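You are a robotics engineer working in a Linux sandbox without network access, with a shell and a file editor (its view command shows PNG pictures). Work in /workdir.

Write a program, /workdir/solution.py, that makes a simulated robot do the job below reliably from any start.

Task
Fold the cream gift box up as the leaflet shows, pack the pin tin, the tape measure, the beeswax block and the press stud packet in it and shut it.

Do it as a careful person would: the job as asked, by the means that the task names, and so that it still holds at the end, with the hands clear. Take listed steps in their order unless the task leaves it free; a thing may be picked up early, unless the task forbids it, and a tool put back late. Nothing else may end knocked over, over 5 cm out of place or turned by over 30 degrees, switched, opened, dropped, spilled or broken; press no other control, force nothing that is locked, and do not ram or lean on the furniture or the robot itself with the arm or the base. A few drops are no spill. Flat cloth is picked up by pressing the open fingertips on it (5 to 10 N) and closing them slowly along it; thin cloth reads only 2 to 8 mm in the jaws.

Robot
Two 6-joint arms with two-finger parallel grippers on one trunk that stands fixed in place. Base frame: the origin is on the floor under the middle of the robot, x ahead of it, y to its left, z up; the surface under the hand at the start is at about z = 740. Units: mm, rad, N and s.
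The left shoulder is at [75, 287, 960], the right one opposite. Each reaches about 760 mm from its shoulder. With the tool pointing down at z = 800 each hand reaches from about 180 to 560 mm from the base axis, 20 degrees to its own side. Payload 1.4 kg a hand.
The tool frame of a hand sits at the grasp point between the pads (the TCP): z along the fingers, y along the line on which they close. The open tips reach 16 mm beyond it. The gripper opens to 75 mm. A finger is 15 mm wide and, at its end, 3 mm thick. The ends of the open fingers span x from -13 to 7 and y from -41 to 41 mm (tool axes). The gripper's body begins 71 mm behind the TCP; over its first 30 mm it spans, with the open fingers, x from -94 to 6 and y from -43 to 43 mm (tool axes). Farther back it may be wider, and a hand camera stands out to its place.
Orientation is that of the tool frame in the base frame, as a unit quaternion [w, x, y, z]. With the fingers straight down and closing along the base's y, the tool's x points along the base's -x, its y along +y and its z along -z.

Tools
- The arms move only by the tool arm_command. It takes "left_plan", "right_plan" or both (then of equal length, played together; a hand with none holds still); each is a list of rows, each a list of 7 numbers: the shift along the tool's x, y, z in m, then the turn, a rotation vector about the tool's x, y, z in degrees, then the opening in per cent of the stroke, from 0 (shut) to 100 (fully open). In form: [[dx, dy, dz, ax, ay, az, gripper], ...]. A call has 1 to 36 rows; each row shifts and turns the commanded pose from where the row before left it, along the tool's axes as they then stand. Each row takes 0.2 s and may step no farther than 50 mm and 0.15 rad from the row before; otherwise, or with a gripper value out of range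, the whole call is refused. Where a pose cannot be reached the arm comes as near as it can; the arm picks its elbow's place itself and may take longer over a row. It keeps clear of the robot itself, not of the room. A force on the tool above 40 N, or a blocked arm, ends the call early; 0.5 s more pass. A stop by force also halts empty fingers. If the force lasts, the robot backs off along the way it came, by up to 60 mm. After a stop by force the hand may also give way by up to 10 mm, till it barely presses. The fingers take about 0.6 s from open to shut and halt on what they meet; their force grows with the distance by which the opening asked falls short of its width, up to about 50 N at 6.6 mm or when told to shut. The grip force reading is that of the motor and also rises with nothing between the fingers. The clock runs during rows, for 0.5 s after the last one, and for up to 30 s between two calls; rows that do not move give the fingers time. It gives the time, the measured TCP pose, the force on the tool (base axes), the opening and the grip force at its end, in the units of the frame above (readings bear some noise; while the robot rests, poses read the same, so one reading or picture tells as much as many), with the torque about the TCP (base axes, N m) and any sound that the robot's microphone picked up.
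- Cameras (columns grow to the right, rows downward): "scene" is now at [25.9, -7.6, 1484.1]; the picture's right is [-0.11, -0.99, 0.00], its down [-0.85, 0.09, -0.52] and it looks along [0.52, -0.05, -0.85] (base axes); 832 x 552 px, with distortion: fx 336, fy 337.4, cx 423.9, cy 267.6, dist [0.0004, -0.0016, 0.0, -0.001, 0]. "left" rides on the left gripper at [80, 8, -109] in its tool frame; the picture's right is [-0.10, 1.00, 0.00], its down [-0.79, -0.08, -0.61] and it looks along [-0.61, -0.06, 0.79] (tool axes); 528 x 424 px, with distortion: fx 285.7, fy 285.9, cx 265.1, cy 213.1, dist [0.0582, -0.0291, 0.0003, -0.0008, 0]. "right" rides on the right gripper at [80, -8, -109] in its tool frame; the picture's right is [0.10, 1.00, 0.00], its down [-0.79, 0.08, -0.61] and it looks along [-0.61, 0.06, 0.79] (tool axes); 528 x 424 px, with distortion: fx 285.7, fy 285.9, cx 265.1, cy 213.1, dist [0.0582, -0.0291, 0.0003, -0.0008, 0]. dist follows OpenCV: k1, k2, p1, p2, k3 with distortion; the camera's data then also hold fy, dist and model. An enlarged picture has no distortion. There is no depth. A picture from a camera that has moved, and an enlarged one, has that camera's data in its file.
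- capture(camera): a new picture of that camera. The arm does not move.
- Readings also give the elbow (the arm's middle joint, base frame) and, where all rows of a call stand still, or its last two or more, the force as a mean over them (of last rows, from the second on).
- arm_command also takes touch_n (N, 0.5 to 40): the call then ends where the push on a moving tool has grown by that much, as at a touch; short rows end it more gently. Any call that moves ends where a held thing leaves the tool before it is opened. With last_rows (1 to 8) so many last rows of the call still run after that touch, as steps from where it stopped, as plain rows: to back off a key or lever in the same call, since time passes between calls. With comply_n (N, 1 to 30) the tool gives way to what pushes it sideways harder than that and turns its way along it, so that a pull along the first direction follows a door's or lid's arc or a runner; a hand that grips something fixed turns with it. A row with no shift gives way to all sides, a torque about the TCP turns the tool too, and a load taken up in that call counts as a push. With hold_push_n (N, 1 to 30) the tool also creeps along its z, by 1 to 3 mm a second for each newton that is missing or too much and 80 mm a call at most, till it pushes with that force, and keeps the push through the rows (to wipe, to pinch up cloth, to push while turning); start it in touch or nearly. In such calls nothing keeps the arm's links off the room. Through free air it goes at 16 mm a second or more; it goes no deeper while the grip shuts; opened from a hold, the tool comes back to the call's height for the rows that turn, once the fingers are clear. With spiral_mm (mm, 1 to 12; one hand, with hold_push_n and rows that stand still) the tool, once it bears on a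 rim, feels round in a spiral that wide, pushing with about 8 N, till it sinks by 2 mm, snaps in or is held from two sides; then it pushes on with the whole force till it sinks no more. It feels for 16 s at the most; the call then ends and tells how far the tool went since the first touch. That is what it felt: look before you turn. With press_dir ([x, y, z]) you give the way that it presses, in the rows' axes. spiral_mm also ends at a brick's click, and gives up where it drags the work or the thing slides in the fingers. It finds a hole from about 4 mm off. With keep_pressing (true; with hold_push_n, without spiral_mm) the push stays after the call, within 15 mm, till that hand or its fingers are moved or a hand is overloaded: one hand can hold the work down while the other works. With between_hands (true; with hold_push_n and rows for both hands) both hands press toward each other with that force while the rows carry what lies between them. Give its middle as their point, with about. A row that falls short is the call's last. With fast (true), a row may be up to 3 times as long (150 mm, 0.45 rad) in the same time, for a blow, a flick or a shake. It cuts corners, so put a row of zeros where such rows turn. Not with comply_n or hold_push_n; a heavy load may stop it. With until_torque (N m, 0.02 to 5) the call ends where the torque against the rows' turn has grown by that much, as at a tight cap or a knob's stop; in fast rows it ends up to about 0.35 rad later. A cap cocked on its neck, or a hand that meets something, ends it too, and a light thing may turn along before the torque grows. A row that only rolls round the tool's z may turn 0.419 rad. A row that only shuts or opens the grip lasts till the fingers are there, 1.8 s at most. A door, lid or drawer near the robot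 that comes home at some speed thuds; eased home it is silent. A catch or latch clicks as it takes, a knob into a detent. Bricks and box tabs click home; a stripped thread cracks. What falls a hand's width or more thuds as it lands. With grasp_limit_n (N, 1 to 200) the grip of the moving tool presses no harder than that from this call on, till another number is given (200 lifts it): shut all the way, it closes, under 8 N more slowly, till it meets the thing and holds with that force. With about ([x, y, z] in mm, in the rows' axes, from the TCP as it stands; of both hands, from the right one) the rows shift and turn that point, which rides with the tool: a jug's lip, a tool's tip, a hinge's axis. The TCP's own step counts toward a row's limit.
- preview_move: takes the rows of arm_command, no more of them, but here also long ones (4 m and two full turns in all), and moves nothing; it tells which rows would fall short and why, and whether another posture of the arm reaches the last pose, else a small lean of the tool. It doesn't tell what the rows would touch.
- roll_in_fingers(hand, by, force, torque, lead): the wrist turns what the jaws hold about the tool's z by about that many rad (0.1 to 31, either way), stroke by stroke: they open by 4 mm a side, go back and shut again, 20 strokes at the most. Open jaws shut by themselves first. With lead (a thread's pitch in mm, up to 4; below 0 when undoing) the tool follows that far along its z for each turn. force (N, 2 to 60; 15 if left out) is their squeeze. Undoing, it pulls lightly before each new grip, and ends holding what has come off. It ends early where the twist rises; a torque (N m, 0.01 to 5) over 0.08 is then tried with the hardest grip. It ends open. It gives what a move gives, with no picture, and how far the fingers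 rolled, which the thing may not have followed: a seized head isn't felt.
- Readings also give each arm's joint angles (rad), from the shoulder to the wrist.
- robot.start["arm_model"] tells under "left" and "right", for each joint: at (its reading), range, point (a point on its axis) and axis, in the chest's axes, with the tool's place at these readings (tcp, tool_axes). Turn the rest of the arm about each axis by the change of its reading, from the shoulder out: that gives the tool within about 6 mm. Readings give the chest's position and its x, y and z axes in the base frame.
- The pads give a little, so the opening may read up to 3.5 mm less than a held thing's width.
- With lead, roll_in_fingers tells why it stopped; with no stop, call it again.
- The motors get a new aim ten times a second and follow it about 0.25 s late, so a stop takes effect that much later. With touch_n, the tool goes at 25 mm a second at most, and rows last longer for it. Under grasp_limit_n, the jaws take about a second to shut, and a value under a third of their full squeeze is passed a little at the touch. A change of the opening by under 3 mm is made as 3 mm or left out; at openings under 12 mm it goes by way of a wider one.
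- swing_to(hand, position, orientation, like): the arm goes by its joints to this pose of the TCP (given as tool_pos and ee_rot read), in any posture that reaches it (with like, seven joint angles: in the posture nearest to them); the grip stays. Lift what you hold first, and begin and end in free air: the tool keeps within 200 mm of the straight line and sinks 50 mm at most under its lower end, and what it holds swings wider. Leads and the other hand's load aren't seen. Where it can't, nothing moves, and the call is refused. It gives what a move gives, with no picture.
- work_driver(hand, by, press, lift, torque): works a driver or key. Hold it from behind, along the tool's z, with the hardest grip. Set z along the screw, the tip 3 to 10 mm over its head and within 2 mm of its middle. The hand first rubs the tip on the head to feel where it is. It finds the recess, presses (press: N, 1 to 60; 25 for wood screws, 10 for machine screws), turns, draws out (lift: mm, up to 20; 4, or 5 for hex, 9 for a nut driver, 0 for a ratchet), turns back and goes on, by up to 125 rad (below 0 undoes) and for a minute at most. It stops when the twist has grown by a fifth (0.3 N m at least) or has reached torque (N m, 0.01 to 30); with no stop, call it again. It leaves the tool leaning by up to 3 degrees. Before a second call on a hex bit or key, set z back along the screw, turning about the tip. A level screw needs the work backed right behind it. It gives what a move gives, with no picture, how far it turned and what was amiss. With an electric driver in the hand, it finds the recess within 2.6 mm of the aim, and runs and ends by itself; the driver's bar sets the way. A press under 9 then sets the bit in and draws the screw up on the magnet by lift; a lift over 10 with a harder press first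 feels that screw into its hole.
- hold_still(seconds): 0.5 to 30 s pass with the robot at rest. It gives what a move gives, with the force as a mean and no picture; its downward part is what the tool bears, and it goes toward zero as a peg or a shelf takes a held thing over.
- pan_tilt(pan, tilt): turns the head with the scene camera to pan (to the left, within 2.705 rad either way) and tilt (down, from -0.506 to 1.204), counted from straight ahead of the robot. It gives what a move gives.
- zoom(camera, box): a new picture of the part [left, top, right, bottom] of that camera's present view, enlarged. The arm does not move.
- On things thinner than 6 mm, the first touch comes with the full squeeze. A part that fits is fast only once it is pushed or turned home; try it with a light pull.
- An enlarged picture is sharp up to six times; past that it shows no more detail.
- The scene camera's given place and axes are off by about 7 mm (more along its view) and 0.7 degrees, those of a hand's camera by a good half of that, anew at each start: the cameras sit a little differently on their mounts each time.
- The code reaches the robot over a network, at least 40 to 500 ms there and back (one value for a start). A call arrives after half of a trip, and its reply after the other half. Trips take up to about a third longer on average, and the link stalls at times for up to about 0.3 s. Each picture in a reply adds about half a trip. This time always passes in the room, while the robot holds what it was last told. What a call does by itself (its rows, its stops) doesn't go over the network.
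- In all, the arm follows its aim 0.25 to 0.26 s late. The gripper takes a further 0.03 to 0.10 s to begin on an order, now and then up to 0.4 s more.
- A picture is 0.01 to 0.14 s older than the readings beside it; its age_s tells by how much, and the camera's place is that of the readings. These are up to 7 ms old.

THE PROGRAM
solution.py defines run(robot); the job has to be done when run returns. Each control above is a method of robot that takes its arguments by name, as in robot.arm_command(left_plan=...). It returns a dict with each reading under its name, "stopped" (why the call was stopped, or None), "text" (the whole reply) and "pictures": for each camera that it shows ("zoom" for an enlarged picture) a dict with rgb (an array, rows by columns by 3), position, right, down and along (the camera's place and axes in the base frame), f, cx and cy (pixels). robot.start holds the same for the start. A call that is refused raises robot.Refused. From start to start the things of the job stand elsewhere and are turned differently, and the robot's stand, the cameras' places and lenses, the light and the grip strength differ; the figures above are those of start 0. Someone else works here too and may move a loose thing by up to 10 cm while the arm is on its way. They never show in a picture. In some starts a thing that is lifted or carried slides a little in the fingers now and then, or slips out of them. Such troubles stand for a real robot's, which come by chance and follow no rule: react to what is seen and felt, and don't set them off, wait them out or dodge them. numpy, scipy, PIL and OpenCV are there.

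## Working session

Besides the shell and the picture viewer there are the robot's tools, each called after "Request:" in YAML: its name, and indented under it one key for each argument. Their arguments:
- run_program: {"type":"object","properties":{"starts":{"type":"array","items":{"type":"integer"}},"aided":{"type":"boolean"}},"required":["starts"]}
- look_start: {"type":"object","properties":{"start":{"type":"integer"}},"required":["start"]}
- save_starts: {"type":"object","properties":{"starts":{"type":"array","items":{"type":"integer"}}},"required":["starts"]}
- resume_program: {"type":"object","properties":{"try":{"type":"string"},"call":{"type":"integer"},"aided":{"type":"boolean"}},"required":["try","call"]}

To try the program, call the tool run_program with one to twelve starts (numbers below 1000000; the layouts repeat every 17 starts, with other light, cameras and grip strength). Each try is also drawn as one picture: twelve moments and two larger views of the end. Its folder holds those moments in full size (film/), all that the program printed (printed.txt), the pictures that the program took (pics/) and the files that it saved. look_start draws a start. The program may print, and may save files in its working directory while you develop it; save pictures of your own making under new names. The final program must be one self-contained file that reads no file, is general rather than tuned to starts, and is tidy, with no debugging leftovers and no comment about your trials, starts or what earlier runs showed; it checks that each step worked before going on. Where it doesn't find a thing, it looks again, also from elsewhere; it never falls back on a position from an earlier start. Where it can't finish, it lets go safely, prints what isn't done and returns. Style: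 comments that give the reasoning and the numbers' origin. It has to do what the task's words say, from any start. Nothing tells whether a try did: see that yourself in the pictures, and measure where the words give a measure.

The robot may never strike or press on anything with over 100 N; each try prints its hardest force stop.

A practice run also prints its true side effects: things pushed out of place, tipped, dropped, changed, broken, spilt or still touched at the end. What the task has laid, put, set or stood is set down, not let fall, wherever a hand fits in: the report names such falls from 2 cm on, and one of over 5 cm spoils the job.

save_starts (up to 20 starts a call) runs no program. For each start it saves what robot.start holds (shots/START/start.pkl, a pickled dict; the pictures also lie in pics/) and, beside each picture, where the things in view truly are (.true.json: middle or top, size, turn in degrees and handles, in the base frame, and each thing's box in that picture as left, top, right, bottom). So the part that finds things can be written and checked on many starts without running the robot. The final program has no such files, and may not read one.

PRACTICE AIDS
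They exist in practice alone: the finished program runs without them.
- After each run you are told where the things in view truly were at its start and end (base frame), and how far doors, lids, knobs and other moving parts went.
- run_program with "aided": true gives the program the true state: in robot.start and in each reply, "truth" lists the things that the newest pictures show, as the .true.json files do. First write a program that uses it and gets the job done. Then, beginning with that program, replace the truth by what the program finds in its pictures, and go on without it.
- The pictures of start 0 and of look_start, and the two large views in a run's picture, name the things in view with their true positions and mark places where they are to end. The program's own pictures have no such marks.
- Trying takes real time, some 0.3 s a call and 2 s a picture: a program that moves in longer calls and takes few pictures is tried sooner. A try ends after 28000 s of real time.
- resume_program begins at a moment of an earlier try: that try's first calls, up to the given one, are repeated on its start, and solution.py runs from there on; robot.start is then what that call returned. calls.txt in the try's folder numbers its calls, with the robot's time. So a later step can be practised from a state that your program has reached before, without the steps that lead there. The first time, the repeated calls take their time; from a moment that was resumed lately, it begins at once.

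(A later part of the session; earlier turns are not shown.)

```bash
cd /workdir; ls; ls dev old; cat dev/p1_base.py
```

```text
dev
log.pkl
m1.png
m2.png
old
pics
runs
shots
solution.py
start0
states.pkl
dev:
a3.py
a4.py
a5.py
a6.py
a7.py
a8.py
b.sh
coll.py
dbg.py
dry.py
e1.py
e10.py
e11.py
e12.py
e13.py
e14.py
e15.py
e16.py
e17.py
e18.py
e19.py
e2.py
e20.py
e21.py
e22.py
e23.py
e24.py
e25.py
e26.py
e27.py
e28.py
e3.py
e4.py
e5.py
e6.py
e7.py
e8.py
e9.py
geo.py
lib0.py
mont.py
p1_base.py
p2_model.py
p3_place.py
p4_items.py
r.sh
t0.py
topview.py
v1.py
vis0.py
x1.py
x2.py
x3.py
x4.py
x5.py
x6.py

old:
p1_base.py
p2_model.py
import re
from collections import namedtuple

import cv2
import numpy as np
from scipy.spatial.transform import Rotation

X, Y, Z = np.eye(3)
SIDES = ("left", "right")
DOWN = np.diag([-1.0, 1.0, -1.0])       # fingers straight down, camera toward the robot
TIP = np.array([0.0, 0.0, 16.0])        # middle of the fingers' ends in the tool frame
TABLE_Z = 740.0
TRUNK = np.array([150.0, 845.0])        # x and z of the front top edge of the robot's stand


class Trouble(Exception):
    """A step did not work and could not be put right."""


def unit(v):
    return np.asarray(v, float) / np.linalg.norm(v)


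def turn(vector):
    """Rotation matrix of a rotation vector in rad."""
    return cv2.Rodrigues(np.asarray(vector, float))[0]


def rot(axis, degrees):
    return turn(unit(axis) * np.radians(degrees))


def rotvec(matrix):
    return Rotation.from_matrix(matrix).as_rotvec()


def from_quat(q):
    return Rotation.from_quat([q[1], q[2], q[3], q[0]]).as_matrix()


def cs(degrees):
    return np.array([np.cos(np.radians(degrees)), np.sin(np.radians(degrees))])


def bearing(vector):
    return np.degrees(np.arctan2(vector[1], vector[0]))


def heading(degrees):
    return np.r_[cs(degrees), 0.0]


def tool(yaw, lean=0.0, toward=None):
    """Fingers down with their slanted side facing `yaw`, then leant so that the tips lead to `toward`."""
    return rot(np.cross(heading(yaw if toward is None else toward), Z), lean) @ rot(Z, yaw) @ DOWN


# ---------------------------------------------------------------- arms

# A way point: where the fingertips truly go, the opening in mm and the force that they exert there.
Way = namedtuple("Way", "p R grip push", defaults=(None, None, None))

JOINTS = [0, 1, 3, 4, 5, 6]             # the third of the seven listed joints is fixed
# Dry friction keeps each joint this far (rad) behind its command, and the gears have this much play.
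DEAD_BAND = np.array([0.006, 0.024, 0.016, 0.015, 0.014, 0.012])
BACKLASH = np.array([0.003, 0.001, 0.0008, 0.001, 0.0025, 0.001])
STIFFNESS = np.array([80.0, 80.0, 80.0, 10.0, 10.0, 10.0])      # N m / rad


class Arm:
    """Kinematics of one arm, and the command that its joints hold."""

    def __init__(self, start, side):
        model = start["arm_model"][side]
        chest = np.array(start["chest position"])
        self.side = side
        self.q0 = np.array(model["at"])[JOINTS]
        self.limits = np.array(model["range"])[JOINTS]
        self.points = np.array(model["point"])[JOINTS] + chest
        self.axes = np.array([unit(a) for a in np.array(model["axis"])[JOINTS]])
        self.R0 = Rotation.from_matrix(np.array(model["tool_axes"]).T).as_matrix()
        self.tip0 = np.array(model["tcp"]) + chest + self.R0 @ TIP
        self.offset = np.zeros(6)       # true joint angles less the read ones, found from pictures
        self.lead = np.array([-DEAD_BAND, DEAD_BAND])   # command less reading, going down and going up
        self.grip = start[side + "_width"]
        self.read(start)
        self.reset()

    def read(self, reply):
        q = np.array(reply[self.side + "_joint angles"])[JOINTS]
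        # The tool's place is given more finely than the angles, so it refines them.
        p, R, J, _ = self.fk(q)
        miss = np.array(reply[self.side + "_tool_pos"]) + R @ TIP - p
        self.q = q + J[:3].T @ np.linalg.solve(J[:3] @ J[:3].T + 1e4 * np.eye(3), miss)
        self.width = reply[self.side + "_width"]
        self.force = np.array(reply[self.side + "_contact_force"])

    def reset(self):
        """Take the measured pose as the commanded one, as the robot does after a stop."""
        self.command = self.q.copy()
        self.relax()

    def relax(self):
        """Aim at where the arm stands, so that it bears on nothing."""
        self.aim = self.q.copy()        # the reading that is wanted, plus what the push adds
        self.drag = np.zeros(6)         # -1 .. 1: the way in which each joint last went
        self.way = Way(*self.pose(), self.grip, np.zeros(3))

    def fk(self, q):
        """Fingertips' place, tool axes, Jacobian and joint places."""
        R, t, points, axes = np.eye(3), np.zeros(3), [], []
        for point, axis, angle in zip(self.points, self.axes, q - self.q0):
            points.append(R @ point + t)
            axes.append(R @ axis)
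            step = turn(axis * angle)
            t = t + R @ (point - step @ point)
            R = R @ step
        p, points, axes = R @ self.tip0 + t, np.array(points), np.array(axes)
        return p, R @ self.R0, np.vstack([np.cross(axes, p - points).T, axes.T]), points

    def ik(self, p, R, q):
        """Joint angles for a pose, from q on, or None."""
        weight = np.array([1, 1, 1, 200, 200, 200.0])
        for _ in range(40):
            p1, R1, J, _ = self.fk(q)
            miss = np.r_[p - p1, cv2.Rodrigues(R @ R1.T)[0].ravel()] * weight
            if np.abs(miss).max() < 0.02:
                return q
            J = J * weight[:, None]
            step = np.linalg.solve(J.T @ J + 25 * np.eye(6), J.T @ miss)
            q = q + step * min(1.0, 0.4 / np.abs(step).max())
        return None

    def true_q(self, offset=None):
        return self.q + (self.offset if offset is None else offset) - BACKLASH * self.drag

    def pose(self):
        """Where the fingertips truly are."""
        return self.fk(self.true_q())[:2]

    def can(self, way):
        """Whether a pose is in reach, elbow up, with the hand camera clear of the trunk and the shoulder."""
        q = self.ik(way.p, way.R, self.aim + self.offset)
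        if q is None or q[2] < 0.6:
            return False
        camera = way.p + way.R @ (np.array([86.0, 0.0, -116.0]) - TIP)
        return (np.all(np.abs(q - self.offset - self.limits.mean(1)) < np.ptp(self.limits, axis=1) / 2 - 0.08)
                and np.linalg.norm(np.maximum(camera[[0, 2]] - TRUNK, 0)) > 32
                and np.linalg.norm((camera - self.points[0])[:2]) > 90)

    def radial(self, p):
        """Heading and distance of a place from the shoulder."""
        d = p[:2] - self.points[0][:2]
        return bearing(d), np.linalg.norm(d)

    def give(self, direction):
        """The tips' yield, mm per N, under a force along a direction."""
        J = self.fk(self.q)[2][:3]
        return J @ (J / STIFFNESS).T @ direction / 1000

    def steps(self, ways, speed, spin):
        """The way points cut into rows of at most `speed` mm and `spin` rad."""
        rows, a = [], self.way
        for way in ways:
            b = Way(*(old if new is None else new for old, new in zip(a, way)))
            d = rotvec(a.R.T @ b.R)
            n = int(np.ceil(max(np.linalg.norm(b.p - a.p) / speed, np.linalg.norm(d) / spin,
                                np.linalg.norm(b.push - a.push) / 5.0, 1.0)))
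            rows += [Way(a.p + (b.p - a.p) * k, a.R @ turn(d * k), b.grip, a.push + (b.push - a.push) * k)
                     for k in np.arange(1, n + 1) / n]
            a = b
        return rows

    def commands(self, rows):
        """For each row (command, aim, drag): the command leads the wanted angles by the dead band."""
        out, aim, drag, q = [], self.aim, self.drag, self.aim + self.offset
        for way in rows:
            q = self.ik(way.p, way.R, q)
            if q is None:
                raise Trouble(f"the {self.side} hand cannot reach {np.round(way.p)}")
            new = q - self.offset + self.fk(q)[2][:3].T @ way.push / 1000 / STIFFNESS
            drag = np.clip(drag + (new - aim) / 0.002, -1, 1)
            aim = new
            lead = np.abs(drag) * np.where(drag > 0, self.lead[1], self.lead[0])
            command = aim + lead + BACKLASH * drag
            if np.any(command < self.limits[:, 0]) or np.any(command > self.limits[:, 1]):
                raise Trouble(f"the {self.side} arm would pass a joint's end at {np.round(way.p)}")
            out.append((command, aim, drag))
        return out

    def row(self, q_from, q_to, grip):
        (p0, R0), (p1, R1) = self.fk(q_from)[:2], self.fk(q_to)[:2]
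        shift = R0.T @ (p1 - R1 @ TIP - p0 + R0 @ TIP) / 1000
        opening = np.clip(grip / 0.75, 0, 100)
        return [float(x) for x in (*shift, *np.degrees(rotvec(R0.T @ R1)), opening)]


def row_share(row):
    """A row's size as a share of the largest allowed one (50 mm, 0.15 rad, less a margin)."""
    return max(np.linalg.norm(row[:3]) / 0.048, np.linalg.norm(row[3:6]) / 8.3)


class Rig:
    """Moves both hands along way points."""

    def __init__(self, robot):
        self.robot = robot
        self.arms = {side: Arm(robot.start, side) for side in SIDES}
        self.clicks = 0

    def note(self, reply):
        self.clicks += str(reply.get("heard")).count("click")
        for arm in self.arms.values():
            arm.read(reply)
        return reply

    def move(self, speed=30.0, spin=0.12, rest=1, squeeze=None, settle=False, **ways):
        """Go along the way points, `speed` mm and `spin` rad a row at most, and stand for `rest` rows."""
        tracks = {side: self.arms[side].steps(w, speed, spin) for side, w in ways.items()}
        count = max(map(len, tracks.values())) + rest
        tracks = {side: t + t[-1:] * (count - len(t)) for side, t in tracks.items()}
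        arms = {side: self.arms[side] for side in tracks}
        plans = {side: arms[side].commands(t) for side, t in tracks.items()}
        done = 0
        while done < count:
            rows, owners = {side: [] for side in arms}, []
            for i in range(done, count):
                # Where joints turn round, the command jumps across their dead bands: split such rows.
                parts = int(max(row_share(arm.row(arm.command, plans[s][i][0], 0)) for s, arm in arms.items())) + 1
                if len(owners) + parts > 36:
                    break
                owners += [i] * parts
                for side, arm in arms.items():
                    qs = np.linspace(arm.command, plans[side][i][0], parts + 1)
                    rows[side] += [arm.row(a, b, tracks[side][i].grip) for a, b in zip(qs, qs[1:])]
                    arm.command, arm.aim, arm.drag = plans[side][i]
                    arm.way, arm.grip = tracks[side][i], tracks[side][i].grip
            limit, squeeze = {"grasp_limit_n": squeeze} if squeeze else {}, None
            reply = self.note(self.robot.arm_command(**{side + "_plan": r for side, r in rows.items()}, **limit))
            stop, done = reply["stopped"] or "", owners[-1] + 1
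            short = re.search(r".*(out of reach|would meet).*", reply["text"])
            if "left the tool" in stop:
                # Card that is only steered between the fingers ends calls this way too: carry on.
                # Any stop sets both arms' commands back, so the other arm has to be told again too.
                for side, arm in self.arms.items():
                    if side not in arms:
                        arms[side], tracks[side] = arm, [arm.way] * count
                        plans[side] = [(arm.command, arm.aim, arm.drag)] * count
                    arm.command = arm.q.copy()
                row = re.search(r"row (\d+)", stop)
                done = min(owners[min(int(row[1]), len(owners)) - 1 if row else -1] + 1, count - 1)
            elif stop or short:
                for arm in self.arms.values() if stop else arms.values():
                    arm.reset()
                raise Trouble(stop or short[0])
        if settle:
            self.settle(*ways)

    def wait(self, seconds):
        self.note(self.robot.hold_still(seconds=seconds))

    def let_go(self, side, opening):
        """Take the load off the arm first, so that it does not spring away when the jaws open."""
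        self.arms[side].relax()
        self.move(rest=0, **{side: [Way(None)]})
        self.move(rest=3, squeeze=200, **{side: [Way(None, grip=opening)]})

    def settle(self, *sides, within=1.0, tries=3):
        """In free air: learn the dead bands from what is left over, till the tips are where they should be."""
        for _ in range(tries):
            late = [s for s in sides
                    if np.linalg.norm(self.arms[s].pose()[0] - self.arms[s].way.p) > within]
            if not late:
                return
            for arm in (self.arms[s] for s in late):
                left_over = arm.aim - (arm.q - BACKLASH * arm.drag)
                if np.any(np.abs(left_over) > 2 * DEAD_BAND + 0.01):
                    # Too much for friction: the robot's command is not where it was thought to be.
                    arm.command = arm.command - left_over
                    continue
                for j in np.flatnonzero(np.abs(left_over) > 0.001):
                    if abs(arm.drag[j]) == 1:
                        k = int(arm.drag[j] > 0)
                        arm.lead[k, j] += 0.8 * left_over[j]
                    if left_over[j] * arm.drag[j] > 0 or abs(left_over[j]) > 0.003:
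                        arm.drag[j] = np.sign(left_over[j])
                arm.lead = np.clip(arm.lead, [-2 * DEAD_BAND, 0.3 * DEAD_BAND], [-0.3 * DEAD_BAND, 2 * DEAD_BAND])
            self.move(rest=1, **{s: [Way(None)] for s in late})
```

```bash
cd /workdir; cat dev/p2_model.py
```

```text
# ---------------------------------------------------------------- the box

def mirrored(half):
    return half + [(-u, v) for u, v in half[::-1]]


def blank_panels():
    """name: (parent, a point on the crease, the way the panel extends from it, outline), measured on the flat blank.

    u runs across the box, away from the robot; v runs from the lid to the front wall.
    """
    panels = {
        "base": ("table", (0, 80.0), (0, -1), mirrored([(96, 79.6), (96, -79.6)])),
        "front": ("base", (0, 79.6), (0, 1), mirrored([(96, 134.6), (96, 79.6)])),
        "rim": ("front", (0, 134.6), (0, 1), mirrored([(93, 139.4), (93, 134.6)])),
        "inner": ("rim", (0, 139.4), (0, 1), mirrored([(35.5, 192.5), (37, 194.3), (68.5, 194.3), (70, 192.5),
                                                       (90.5, 192.5), (93, 139.4)])),
        "back": ("base", (0, -79.6), (0, -1), mirrored([(96, -79.6), (96, -134.6)])),
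        "lid": ("back", (0, -134.6), (0, -1), mirrored([(92.4, -134.6), (92.4, -286)])),
        "flap": ("lid", (0, -286), (0, -1), mirrored([(88, -286), (76, -333.5)])),
    }
    ear = [(97.5, 77.3), (97.5, 136.3), (139.5, 136.3), (149.5, 116.5), (149.5, 77.3)]
    wing = [(92.4, -138.5), (102, -140.5), (111, -146), (121, -157), (130, -171), (140, -191), (140, -263),
            (92.4, -281)]
    for name, s in (("far", 1), ("near", -1)):
        panels[name] = ("base", (96 * s, 0), (s, 0), [(u * s, v) for u, v in
                                                     ((96, 77.3), (151, 77.3), (151, -77.3), (96, -77.3))])
        for end, t in (("front", 1), ("back", -1)):
            panels[f"{name} {end} ear"] = (name, (0, 77.3 * t), (0, t), [(u * s, v * t) for u, v in ear])
        panels[name + " wing"] = ("lid", (92.4 * s, 0), (s, 0), [(u * s, v) for u, v in wing])
    return panels


PANELS = blank_panels()
CREASES = list(PANELS)      # the base's "crease" is its front edge on the table, about which the tray is tipped
CARD = 1.6      # thickness, mm


def edge_samples(step=4.0):
    """Points along all panels' edges on the flat blank: place, direction, outward normal, panel's index."""
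    out = []
    for index, (_, _, _, outline) in enumerate(PANELS.values()):
        corners = np.c_[np.array(outline, float), np.zeros(len(outline))]
        sense = np.sign(np.cross(corners, np.roll(corners, -1, 0))[:, 2].sum())
        for a, b in zip(corners, np.roll(corners, -1, 0)):
            length, along = np.linalg.norm(b - a), unit(b - a)
            out += [(a + along * s, along, np.cross(along, Z) * sense, index)
                    for s in np.arange(3.0, length - 2.9, step)]
    return [np.array(column) for column in zip(*out)]


def within(outline, u, v):
    inside = np.zeros(len(u), bool)
    for (u0, v0), (u1, v1) in zip(outline, outline[1:] + outline[:1]):
        if v0 != v1:
            inside ^= ((v0 > v) != (v1 > v)) & (u < u0 + (v - v0) * (u1 - u0) / (v1 - v0))
    return inside


EDGE_POINT, EDGE_ALONG, EDGE_OUT, EDGE_PANEL = edge_samples()
# Cut edges, as against creases: no other panel adjoins them.
EDGE_CUT = ~np.any([within(panel[3], *(EDGE_POINT + 0.5 * EDGE_OUT)[:, :2].T) for panel in PANELS.values()], 0)
CORNERS = [np.c_[panel[3], np.zeros(len(panel[3]))] for panel in PANELS.values()]


def panel_frames(place, angles):
    """Rotation and shift that carry each panel from the flat blank into the room."""
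    frames = {"table": (turn(Z * place[2]), np.array([place[0], place[1], TABLE_Z + CARD / 2]))}
    for name, angle in zip(CREASES, angles):
        parent, point, way, _ = PANELS[name]
        (R, t), point = frames[parent], np.array([*point, 0.0])
        step = turn(np.array([way[1], -way[0], 0.0]) * angle)
        frames[name] = (R @ step, t + R @ (point - step @ point))
    del frames["table"]
    return frames


def corners(frames):
    return [points @ R.T + t for points, (R, t) in zip(CORNERS, frames.values())]


def hidden(frames, eye, points, beyond=False):
    """Which sight lines meet a panel before their point (with `beyond`: anywhere)."""
    met = np.zeros(len(points), bool)
    for name, (R, t) in frames.items():
        a, d = (eye - t) @ R, (points - eye) @ R
        share = -a[2] / np.where(np.abs(d[:, 2]) < 1e-6, 1e-6, d[:, 2])
        met |= (within(PANELS[name][3], *(a[:2] + share[:, None] * d[:, :2]).T) & (share > 0)
                & (beyond | (share < 1 - 1.5 / np.linalg.norm(d, axis=1))))
    return met


# ---------------------------------------------------------------- the things to pack

# Length and width in mm; the tint (see View) and the share of it from which a pixel counts. That share is
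# higher where shaded card or the floor has a paler form of the same tint.
Item = namedtuple("Item", "size round tint share")
ITEMS = {
    "press stud packet": Item((60, 40), False, (-0.14, 0.19), 0.55),
    "pin tin": Item((48, 48), True, (1.17, -0.27), 0.68),
    "beeswax block": Item((55, 34), False, (0.49, -1.07), 0.76),
    "tape measure": Item((50, 50), True, (-0.43, -0.59), 0.5),
}
ITEM_HEIGHT = 18.5
Sighting = namedtuple("Sighting", "xy yaw score")      # yaw: the heading of the long side


def outside(item, yaw, dx, dy):
    """How far points at these offsets from a thing's middle lie outside its footprint (below 0: inside)."""
    if item.round:
        return np.hypot(dx, dy) - item.size[0] / 2
    c, s = cs(yaw)
    return np.maximum(np.abs(c * dx + s * dy) - item.size[0] / 2, np.abs(c * dy - s * dx) - item.size[1] / 2)


# ---------------------------------------------------------------- pictures

class View:
    """A picture with its lens, and the place and axes (columns: right, down, along) given for its camera."""

    def __init__(self, picture, camera, tables):
        self.camera, self.rgb = camera, picture["rgb"]
        # Tint: log(red / green) and log(blue / green), less the blue table's in that camera, which takes out
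        # the light and the colour cast. Grey is then at about (0.23, -0.14) and the card at (0.29, -0.30).
        self.log = np.log(cv2.GaussianBlur(self.rgb.astype(np.float32), (0, 0), 0.7) + 6)
        tint = self.log[..., [0, 2]] - self.log[..., [1]]
        bluish = tint[..., 1] - tint[..., 0] > 0.17
        if camera not in tables and bluish.mean() > 0.1:
            tables[camera] = np.median(tint[bluish], 0)
        self.tint = tint - tables.get(camera, np.float32([-0.23, 0.14]))
        red, blue = self.tint[..., 0], self.tint[..., 1]
        self.warm = red - blue
        self.table = (self.warm < 0.22) & (blue > -0.2)
        self.card = (self.warm > 0.46) & (blue < -0.2) & (blue > -0.85) & (red > 0.12) & (red < 0.2 - 0.6 * blue)
        self.f = np.array([picture["f"], picture.get("fy", picture["f"])])
        self.centre = np.array([picture["cx"], picture["cy"]])
        self.dist = np.array(picture.get("dist", np.zeros(5)))
        self.p = np.array(picture["position"], float)
        self.R = Rotation.from_matrix(np.c_[picture["right"], picture["down"], picture["along"]]).as_matrix()

    def pixels(self, points):
        """Pixels of points given in the camera's axes."""
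        x, y = np.moveaxis(points[..., :2] / np.maximum(points[..., 2:], 1.0), -1, 0)
        k1, k2, p1, p2, _ = self.dist
        r2 = np.minimum(x * x + y * y, 2.0)     # the lens model holds only inside the picture
        g = 1 + k1 * r2 + k2 * r2 * r2
        return self.centre + self.f * np.stack([x * g + 2 * p1 * x * y + p2 * (r2 + 2 * x * x),
                                                y * g + 2 * p2 * x * y + p1 * (r2 + 2 * y * y)], -1)

    def likeness(self, item):
        """For each pixel, from 0 to 1, how like a thing's colour it is."""
        tint = np.float32(item.tint)
        share = self.tint @ tint / (tint @ tint)
        off = np.linalg.norm(self.tint - share[..., None] * tint, axis=-1) / np.linalg.norm(tint)
        return np.clip((share - item.share) / 0.2 + 0.5, 0, 1) * (off < 0.35 * share + 0.04 / np.linalg.norm(tint))

    def inside(self, px, margin=3):
        size = np.array(self.rgb.shape[1::-1])
        return np.all((px > margin) & (px < size - 1 - margin), -1)


def sample(image, px):
    px = px.astype(np.float32)
    return cv2.remap(image, px[..., 0], px[..., 1], cv2.INTER_LINEAR, borderMode=cv2.BORDER_REPLICATE)


# The estimate's parts: joint offsets and camera mounts (shift, turn), the box's x, y and turn, its creases,
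# and what a single picture's camera pose is off by beyond that.
OFFSET = {"left": slice(0, 6), "right": slice(6, 12)}
MOUNT = {"left": slice(12, 18), "right": slice(18, 24), "scene": slice(24, 30)}
PLACE, FOLDS, JITTER = slice(30, 33), slice(33, 33 + len(CREASES)), slice(33 + len(CREASES), 39 + len(CREASES))
APEX = np.array([[6.3, -39.0, 15.0], [6.3, 39.0, 15.0]])    # the open fingers' ends as the hand camera sees them


class Estimate:
    """An iterated Kalman filter over the robot's errors and the box's state, fed with edges in pictures."""

    def __init__(self, rig):
        self.rig = rig
        self.x, spread = np.zeros(JITTER.stop), np.full(JITTER.stop, 1e-4)
        for side in SIDES:
            spread[OFFSET[side]] = [0.02, 0.03, 0.03, 0.05, 0.04, 0.05]
            spread[MOUNT[side]] = [4, 4, 4, 0.006, 0.006, 0.006]
        spread[MOUNT["scene"]] = [6, 6, 9, 0.011, 0.011, 0.011]
        self.P = np.diag(spread ** 2)

    def forget(self, part, spread, value=None):
        self.P[part, :] = self.P[:, part] = 0
        index = np.arange(len(self.x))[part]
        self.P[index, index] = np.square(spread)
        if value is not None:
            self.x[part] = value

    def loosen(self, part, spread):
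        index = np.arange(len(self.x))[part]
        self.P[index, index] += np.square(spread)

    def camera_pose(self, view, x=None):
        x = self.x if x is None else x
        p, R, mount = view.p, view.R, x[MOUNT[view.camera]]
        p, R = p + R @ mount[:3], R @ turn(mount[3:])
        if view.camera in SIDES:
            arm = self.rig.arms[view.camera]
            (p0, R0), (p1, R1) = arm.fk(arm.q)[:2], arm.fk(arm.true_q(x[OFFSET[view.camera]]))[:2]
            step = turn(x[JITTER][3:]) @ R1 @ R0.T
            p, R = p1 + x[JITTER][:3] + step @ (p - p0), step @ R
        return p, R

    def edge_points(self, x, chosen, lift):
        frames = panel_frames(x[PLACE], x[FOLDS])
        R, t = (np.array([f[k] for f in frames.values()])[EDGE_PANEL[chosen]] for k in (0, 1))
        return np.einsum("nij,nj->ni", R, EDGE_POINT[chosen] + lift) + t

    def update(self, residual, parts, x, noise, robust=True):
        """Gauss-Newton on the prior and robustly weighted residuals; gives the new state and its covariance."""
        index = np.concatenate([np.arange(len(x))[part] for part in parts])
        information = np.linalg.inv(self.P)
        for _ in range(2):
            e = residual(x)
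            J = np.zeros((len(e), len(x)))
            for i in index:
                nudged = x.copy()
                nudged[i] += 1e-4
                J[:, i] = (residual(nudged) - e) / 1e-4
            step = np.zeros(len(x))
            for _ in range(4):
                w = 1 / (1 + robust * ((e + J @ step) / noise) ** 2) ** 2 / noise ** 2
                H = J.T @ (w[:, None] * J) + information
                step = -np.linalg.solve(H, J.T @ (w * e) + information @ (x - self.x))
            x = x + step
        return x, np.linalg.inv(H)

    def accept(self, x, P):
        self.x, self.P = x, (P + P.T) / 2
        for side, arm in self.rig.arms.items():
            # The arm stays where it is, so its way point moves with the new offsets.
            q = arm.ik(arm.way.p, arm.way.R, arm.aim + arm.offset)
            p, R = arm.fk(q - arm.offset + x[OFFSET[side]])[:2]
            arm.offset, arm.way = x[OFFSET[side]].copy(), arm.way._replace(p=p, R=R)

    def see_fingertips(self, view):
        """The open fingers' ends in a hand's picture tell where its camera sits."""
        arm = self.rig.arms[view.camera]
        p, R = arm.fk(arm.q)[:2]
        points = (p + (APEX - TIP) @ R.T - view.p) @ view.R

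        def predict(x):
            mount = x[MOUNT[view.camera]]
            return view.pixels((points - mount[:3]) @ turn(mount[3:]))

        found = [finger_apex(view.rgb.max(2).astype(np.float32), px) for px in predict(self.x)]
        if any(px is None for px in found):
            return False
        self.accept(*self.update(lambda x: (predict(x) - found).ravel(), [MOUNT[view.camera]], self.x, 1.0, False))
        return True

    def see_outline(self, view, reach, guess=None):
        """Fit the card's outline against the blue table; gives the number of edge points that agree."""
        self.forget(JITTER, [0.8] * 3 + [0.003] * 3, 0.0)
        red, light = np.exp(view.log[..., 0]), np.exp(view.log[..., 1])
        parts = [MOUNT[view.camera], PLACE, FOLDS]
        if view.camera in SIDES:
            parts += [OFFSET[view.camera], JITTER]
        x = self.x if guess is None else guess
        for span in [s for s in (48, 24, 12, 6, 4) if s <= reach]:
            chosen, lift, px, normal = self.silhouette(view, x)
            t = np.arange(-span - 3, span + 3.1, 0.5)
            line = px[:, None] + normal[:, None] * t[:, None]
            w, l, r = (sample(image, line) for image in (view.warm, light, red))
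            # Card inside, table outside; a much darker outside is a finger.
            step = (r[:, 5:-7] - r[:, 7:-5]) * ((w[:, :-12] > 0.44) & (w[:, 12:] < 0.25)
                                                & (l[:, 12:] > 0.3 * l[:, :-12]))
            k, i = step[:, 1:-1].argmax(1) + 1, np.arange(len(px))
            bend = np.minimum(-1e-3, step[i, k - 1] - 2 * step[i, k] + step[i, k + 1])
            target = px + normal * (t[6:-6][k] + 0.25 * (step[i, k - 1] - step[i, k + 1]) / bend)[:, None]
            good = step[i, k] > 8
            if good.sum() < 20:
                return 0
            chosen, lift, target, normal = chosen[good], lift[good], target[good], normal[good]

            def residual(x):
                p, R = self.camera_pose(view, x)
                return ((view.pixels((self.edge_points(x, chosen, lift) - p) @ R) - target) * normal).sum(1)

            x, P = self.update(residual, parts, x, span / 4)
        self.accept(x, P)
        return int((np.abs(residual(x)) < 1.5).sum())

    def silhouette(self, view, x):
        """The edge samples on the box's outline in a picture: indices, lift to the card's face, pixels, normals."""
        p, R = self.camera_pose(view, x)
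        frames = panel_frames(x[PLACE], x[FOLDS])
        every = np.arange(len(EDGE_POINT))
        point = self.edge_points(x, every, 0.0)
        along, out, up = (self.edge_points(x, every, d) - point for d in (EDGE_ALONG, EDGE_OUT, Z))
        across = np.cross(point - p, along)
        across *= (np.sign((across * out).sum(1)) / np.linalg.norm(across, axis=1))[:, None]
        clear = ~hidden(frames, p, point + 2.5 * across, beyond=True)
        lift = np.sign((across * up).sum(1))[:, None] * Z * CARD / 2
        local = (self.edge_points(x, every, lift) - p) @ R
        px = view.pixels(local)
        tangent = view.pixels(local + along @ R) - px
        normal = np.c_[tangent[:, 1], -tangent[:, 0]] / (np.linalg.norm(tangent, axis=1)[:, None] + 1e-9)
        normal *= np.sign(((view.pixels(local + across @ R) - px) * normal).sum(1))[:, None]
        keep = clear & (local[:, 2] > 30) & view.inside(px)
        return every[keep], lift[keep], px[keep], normal[keep]

    def misfit(self, view):
        """A function of the state: in mm^2, the table that the box would cover less the card that it covers."""
        p, R = self.camera_pose(view)
        area = (2 * np.linalg.norm(np.r_[self.x[PLACE][:2], TABLE_Z] - p) / view.f[0]) ** 2
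        evidence = area * (view.table.astype(np.float32) - view.card)[::2, ::2]
        # Card before card shows only by its cut edges, which are thin lines poor in blue.
        line = cv2.morphologyEx(view.log[..., 2], cv2.MORPH_BLACKHAT, np.ones((7, 7)))
        amid_card = (cv2.blur(np.float32(view.card), (9, 9)) > 0.3) & (cv2.blur(np.float32(view.table), (9, 9)) < 0.1)
        line = (cv2.dilate(np.clip(line / 0.4, 0, 1), np.ones((3, 3))) - 0.3) * amid_card
        cut = np.flatnonzero(EDGE_CUT)

        def cost(x, lines):
            frames = panel_frames(x[PLACE], x[FOLDS])
            covered = np.zeros(evidence.shape, np.uint8)
            for points in corners(frames):
                cv2.fillPoly(covered, [np.int32(view.pixels((points - p) @ R) * 4)], 1, shift=3)
            total = evidence[covered > 0].sum()
            if lines:
                points = self.edge_points(x, cut, 0.0)
                points = points[(self.edge_points(x, cut, EDGE_OUT[cut]) - points)[:, 2] > 0.5]     # facing up
                points = points[~hidden(frames, p, points + Z)]
                if len(points):
                    total -= 25 * sample(line, view.pixels((points - p) @ R)[None]).sum()
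            return total

        return cost

    def see_box(self, view, anywhere=False):
        """Search for the box's place and its uncertain creases, then fit them finely."""
        cost, x = self.misfit(view), self.x.copy()
        spread = np.sqrt(np.diag(self.P))

        def best(index, values, lines=False, pull=0.0):
            trials = np.tile(x, (len(values), 1))
            trials[:, index] = values
            return trials[np.argmin([cost(t, lines) + pull * ((t - self.x)[index] ** 2).sum() for t in trials])]

        if anywhere:
            x = best(PLACE, np.mgrid[260:600:55, -480:140:60, -np.pi:np.pi:0.3].reshape(3, -1).T)
        moves = np.vstack([np.zeros(3), np.eye(3), -np.eye(3)]) * [1, 1, 0.007]
        for steps in ((24,) * 5 + (12, 12, 12, 6, 6, 6, 3, 3, 3), (3, 3, 1.5, 1.5)):
            for step in steps:
                x = best(PLACE, x[PLACE] + step * moves)
            for i in range(FOLDS.start, FOLDS.stop):
                if spread[i] > 0.04:
                    # Where nothing shows, a slight pull keeps the crease at what is expected.
                    values = self.x[i] + np.arange(-3 * spread[i], 3 * spread[i], 0.03)
                    x = best(i, np.clip(values, -1.1, 1.95), True, 8 / spread[i] ** 2)
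        before = self.x.copy(), self.P.copy()
        self.loosen(PLACE, x[PLACE] - self.x[PLACE])
        self.x[FOLDS] = x[FOLDS]
        count = self.see_outline(view, 24 if anywhere else 6, x)
        if count < 40:
            self.x, self.P = before
        return count

    def from_above(self, view, image, xs, ys, z):
        """An image of a view laid onto the level plane at z, with rows along x; 0 where it is out of view."""
        p, R = self.camera_pose(view)
        local = (np.stack(np.broadcast_arrays(xs[:, None], ys[None], z), -1) - p) @ R
        px = view.pixels(local)
        return sample(image.astype(np.float32), px) * (view.inside(px, 0) & (local[..., 2] > 30))

    def find_item(self, view, item, middle, half, step):
        """The best match of a thing's footprint within `half` mm of `middle`, or None."""
        xs, ys = (c + np.arange(-h - 45, h + 45, step) for c, h in zip(middle, half))
        # What has the thing's colour both at the height of its top and of its foot is its footprint.
        like = view.likeness(item)
        like = np.minimum(*(self.from_above(view, like, xs, ys, TABLE_Z + z) for z in (1.0, ITEM_HEIGHT)))
        offsets = np.arange(-(44 // step), 44 // step + 1) * step
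        found = []
        for yaw in [0] if item.round else range(0, 180, 3):
            d = outside(item, yaw, offsets[:, None], offsets[None])
            template = np.float32(np.clip(-d / 2, -1, 1) * (d < 8))
            score = cv2.filter2D(like, -1, template / template[d < 0].sum(), borderType=cv2.BORDER_CONSTANT)
            i, j = np.unravel_index(score.argmax(), score.shape)
            found.append(Sighting(np.array([xs[i], ys[j]]), yaw, score[i, j]))
        found = max(found, key=lambda sighting: sighting.score)
        return found if found.score > 0.35 else None


def finger_apex(bright, guess):
    """The topmost point of the dark finger near a pixel, or None where the background is dark too."""
    x0, y0 = int(guess[0]) - 30, int(guess[1]) - 30
    patch = bright[y0:y0 + 75, x0:x0 + 61]
    dark = (patch < np.percentile(patch[55:], 10) * 1.5 + 12).astype(np.uint8)
    labels = cv2.connectedComponents(dark)[1]
    if not dark[-3:].any():
        return None
    ys, xs = np.nonzero(labels == np.bincount(labels[-3:][dark[-3:] > 0]).argmax())
    top = ys.min()
    ends = xs[ys < top + 4]
    if not 4 <= top <= 60 or np.ptp(ends) > 12 or not 2 <= ends.mean() <= 58:
        return None
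    middle = round(ends.mean())
    column = patch[top - 4:top + 6, middle - 1:middle + 2].mean(1)
    high, low = column[0], column[-2:].mean()
    if high < 1.6 * low:
        return None
    return np.array([x0 + ends.mean(), y0 + top - 4.5 + np.clip((column - low) / (high - low), 0, 1).sum()])
```

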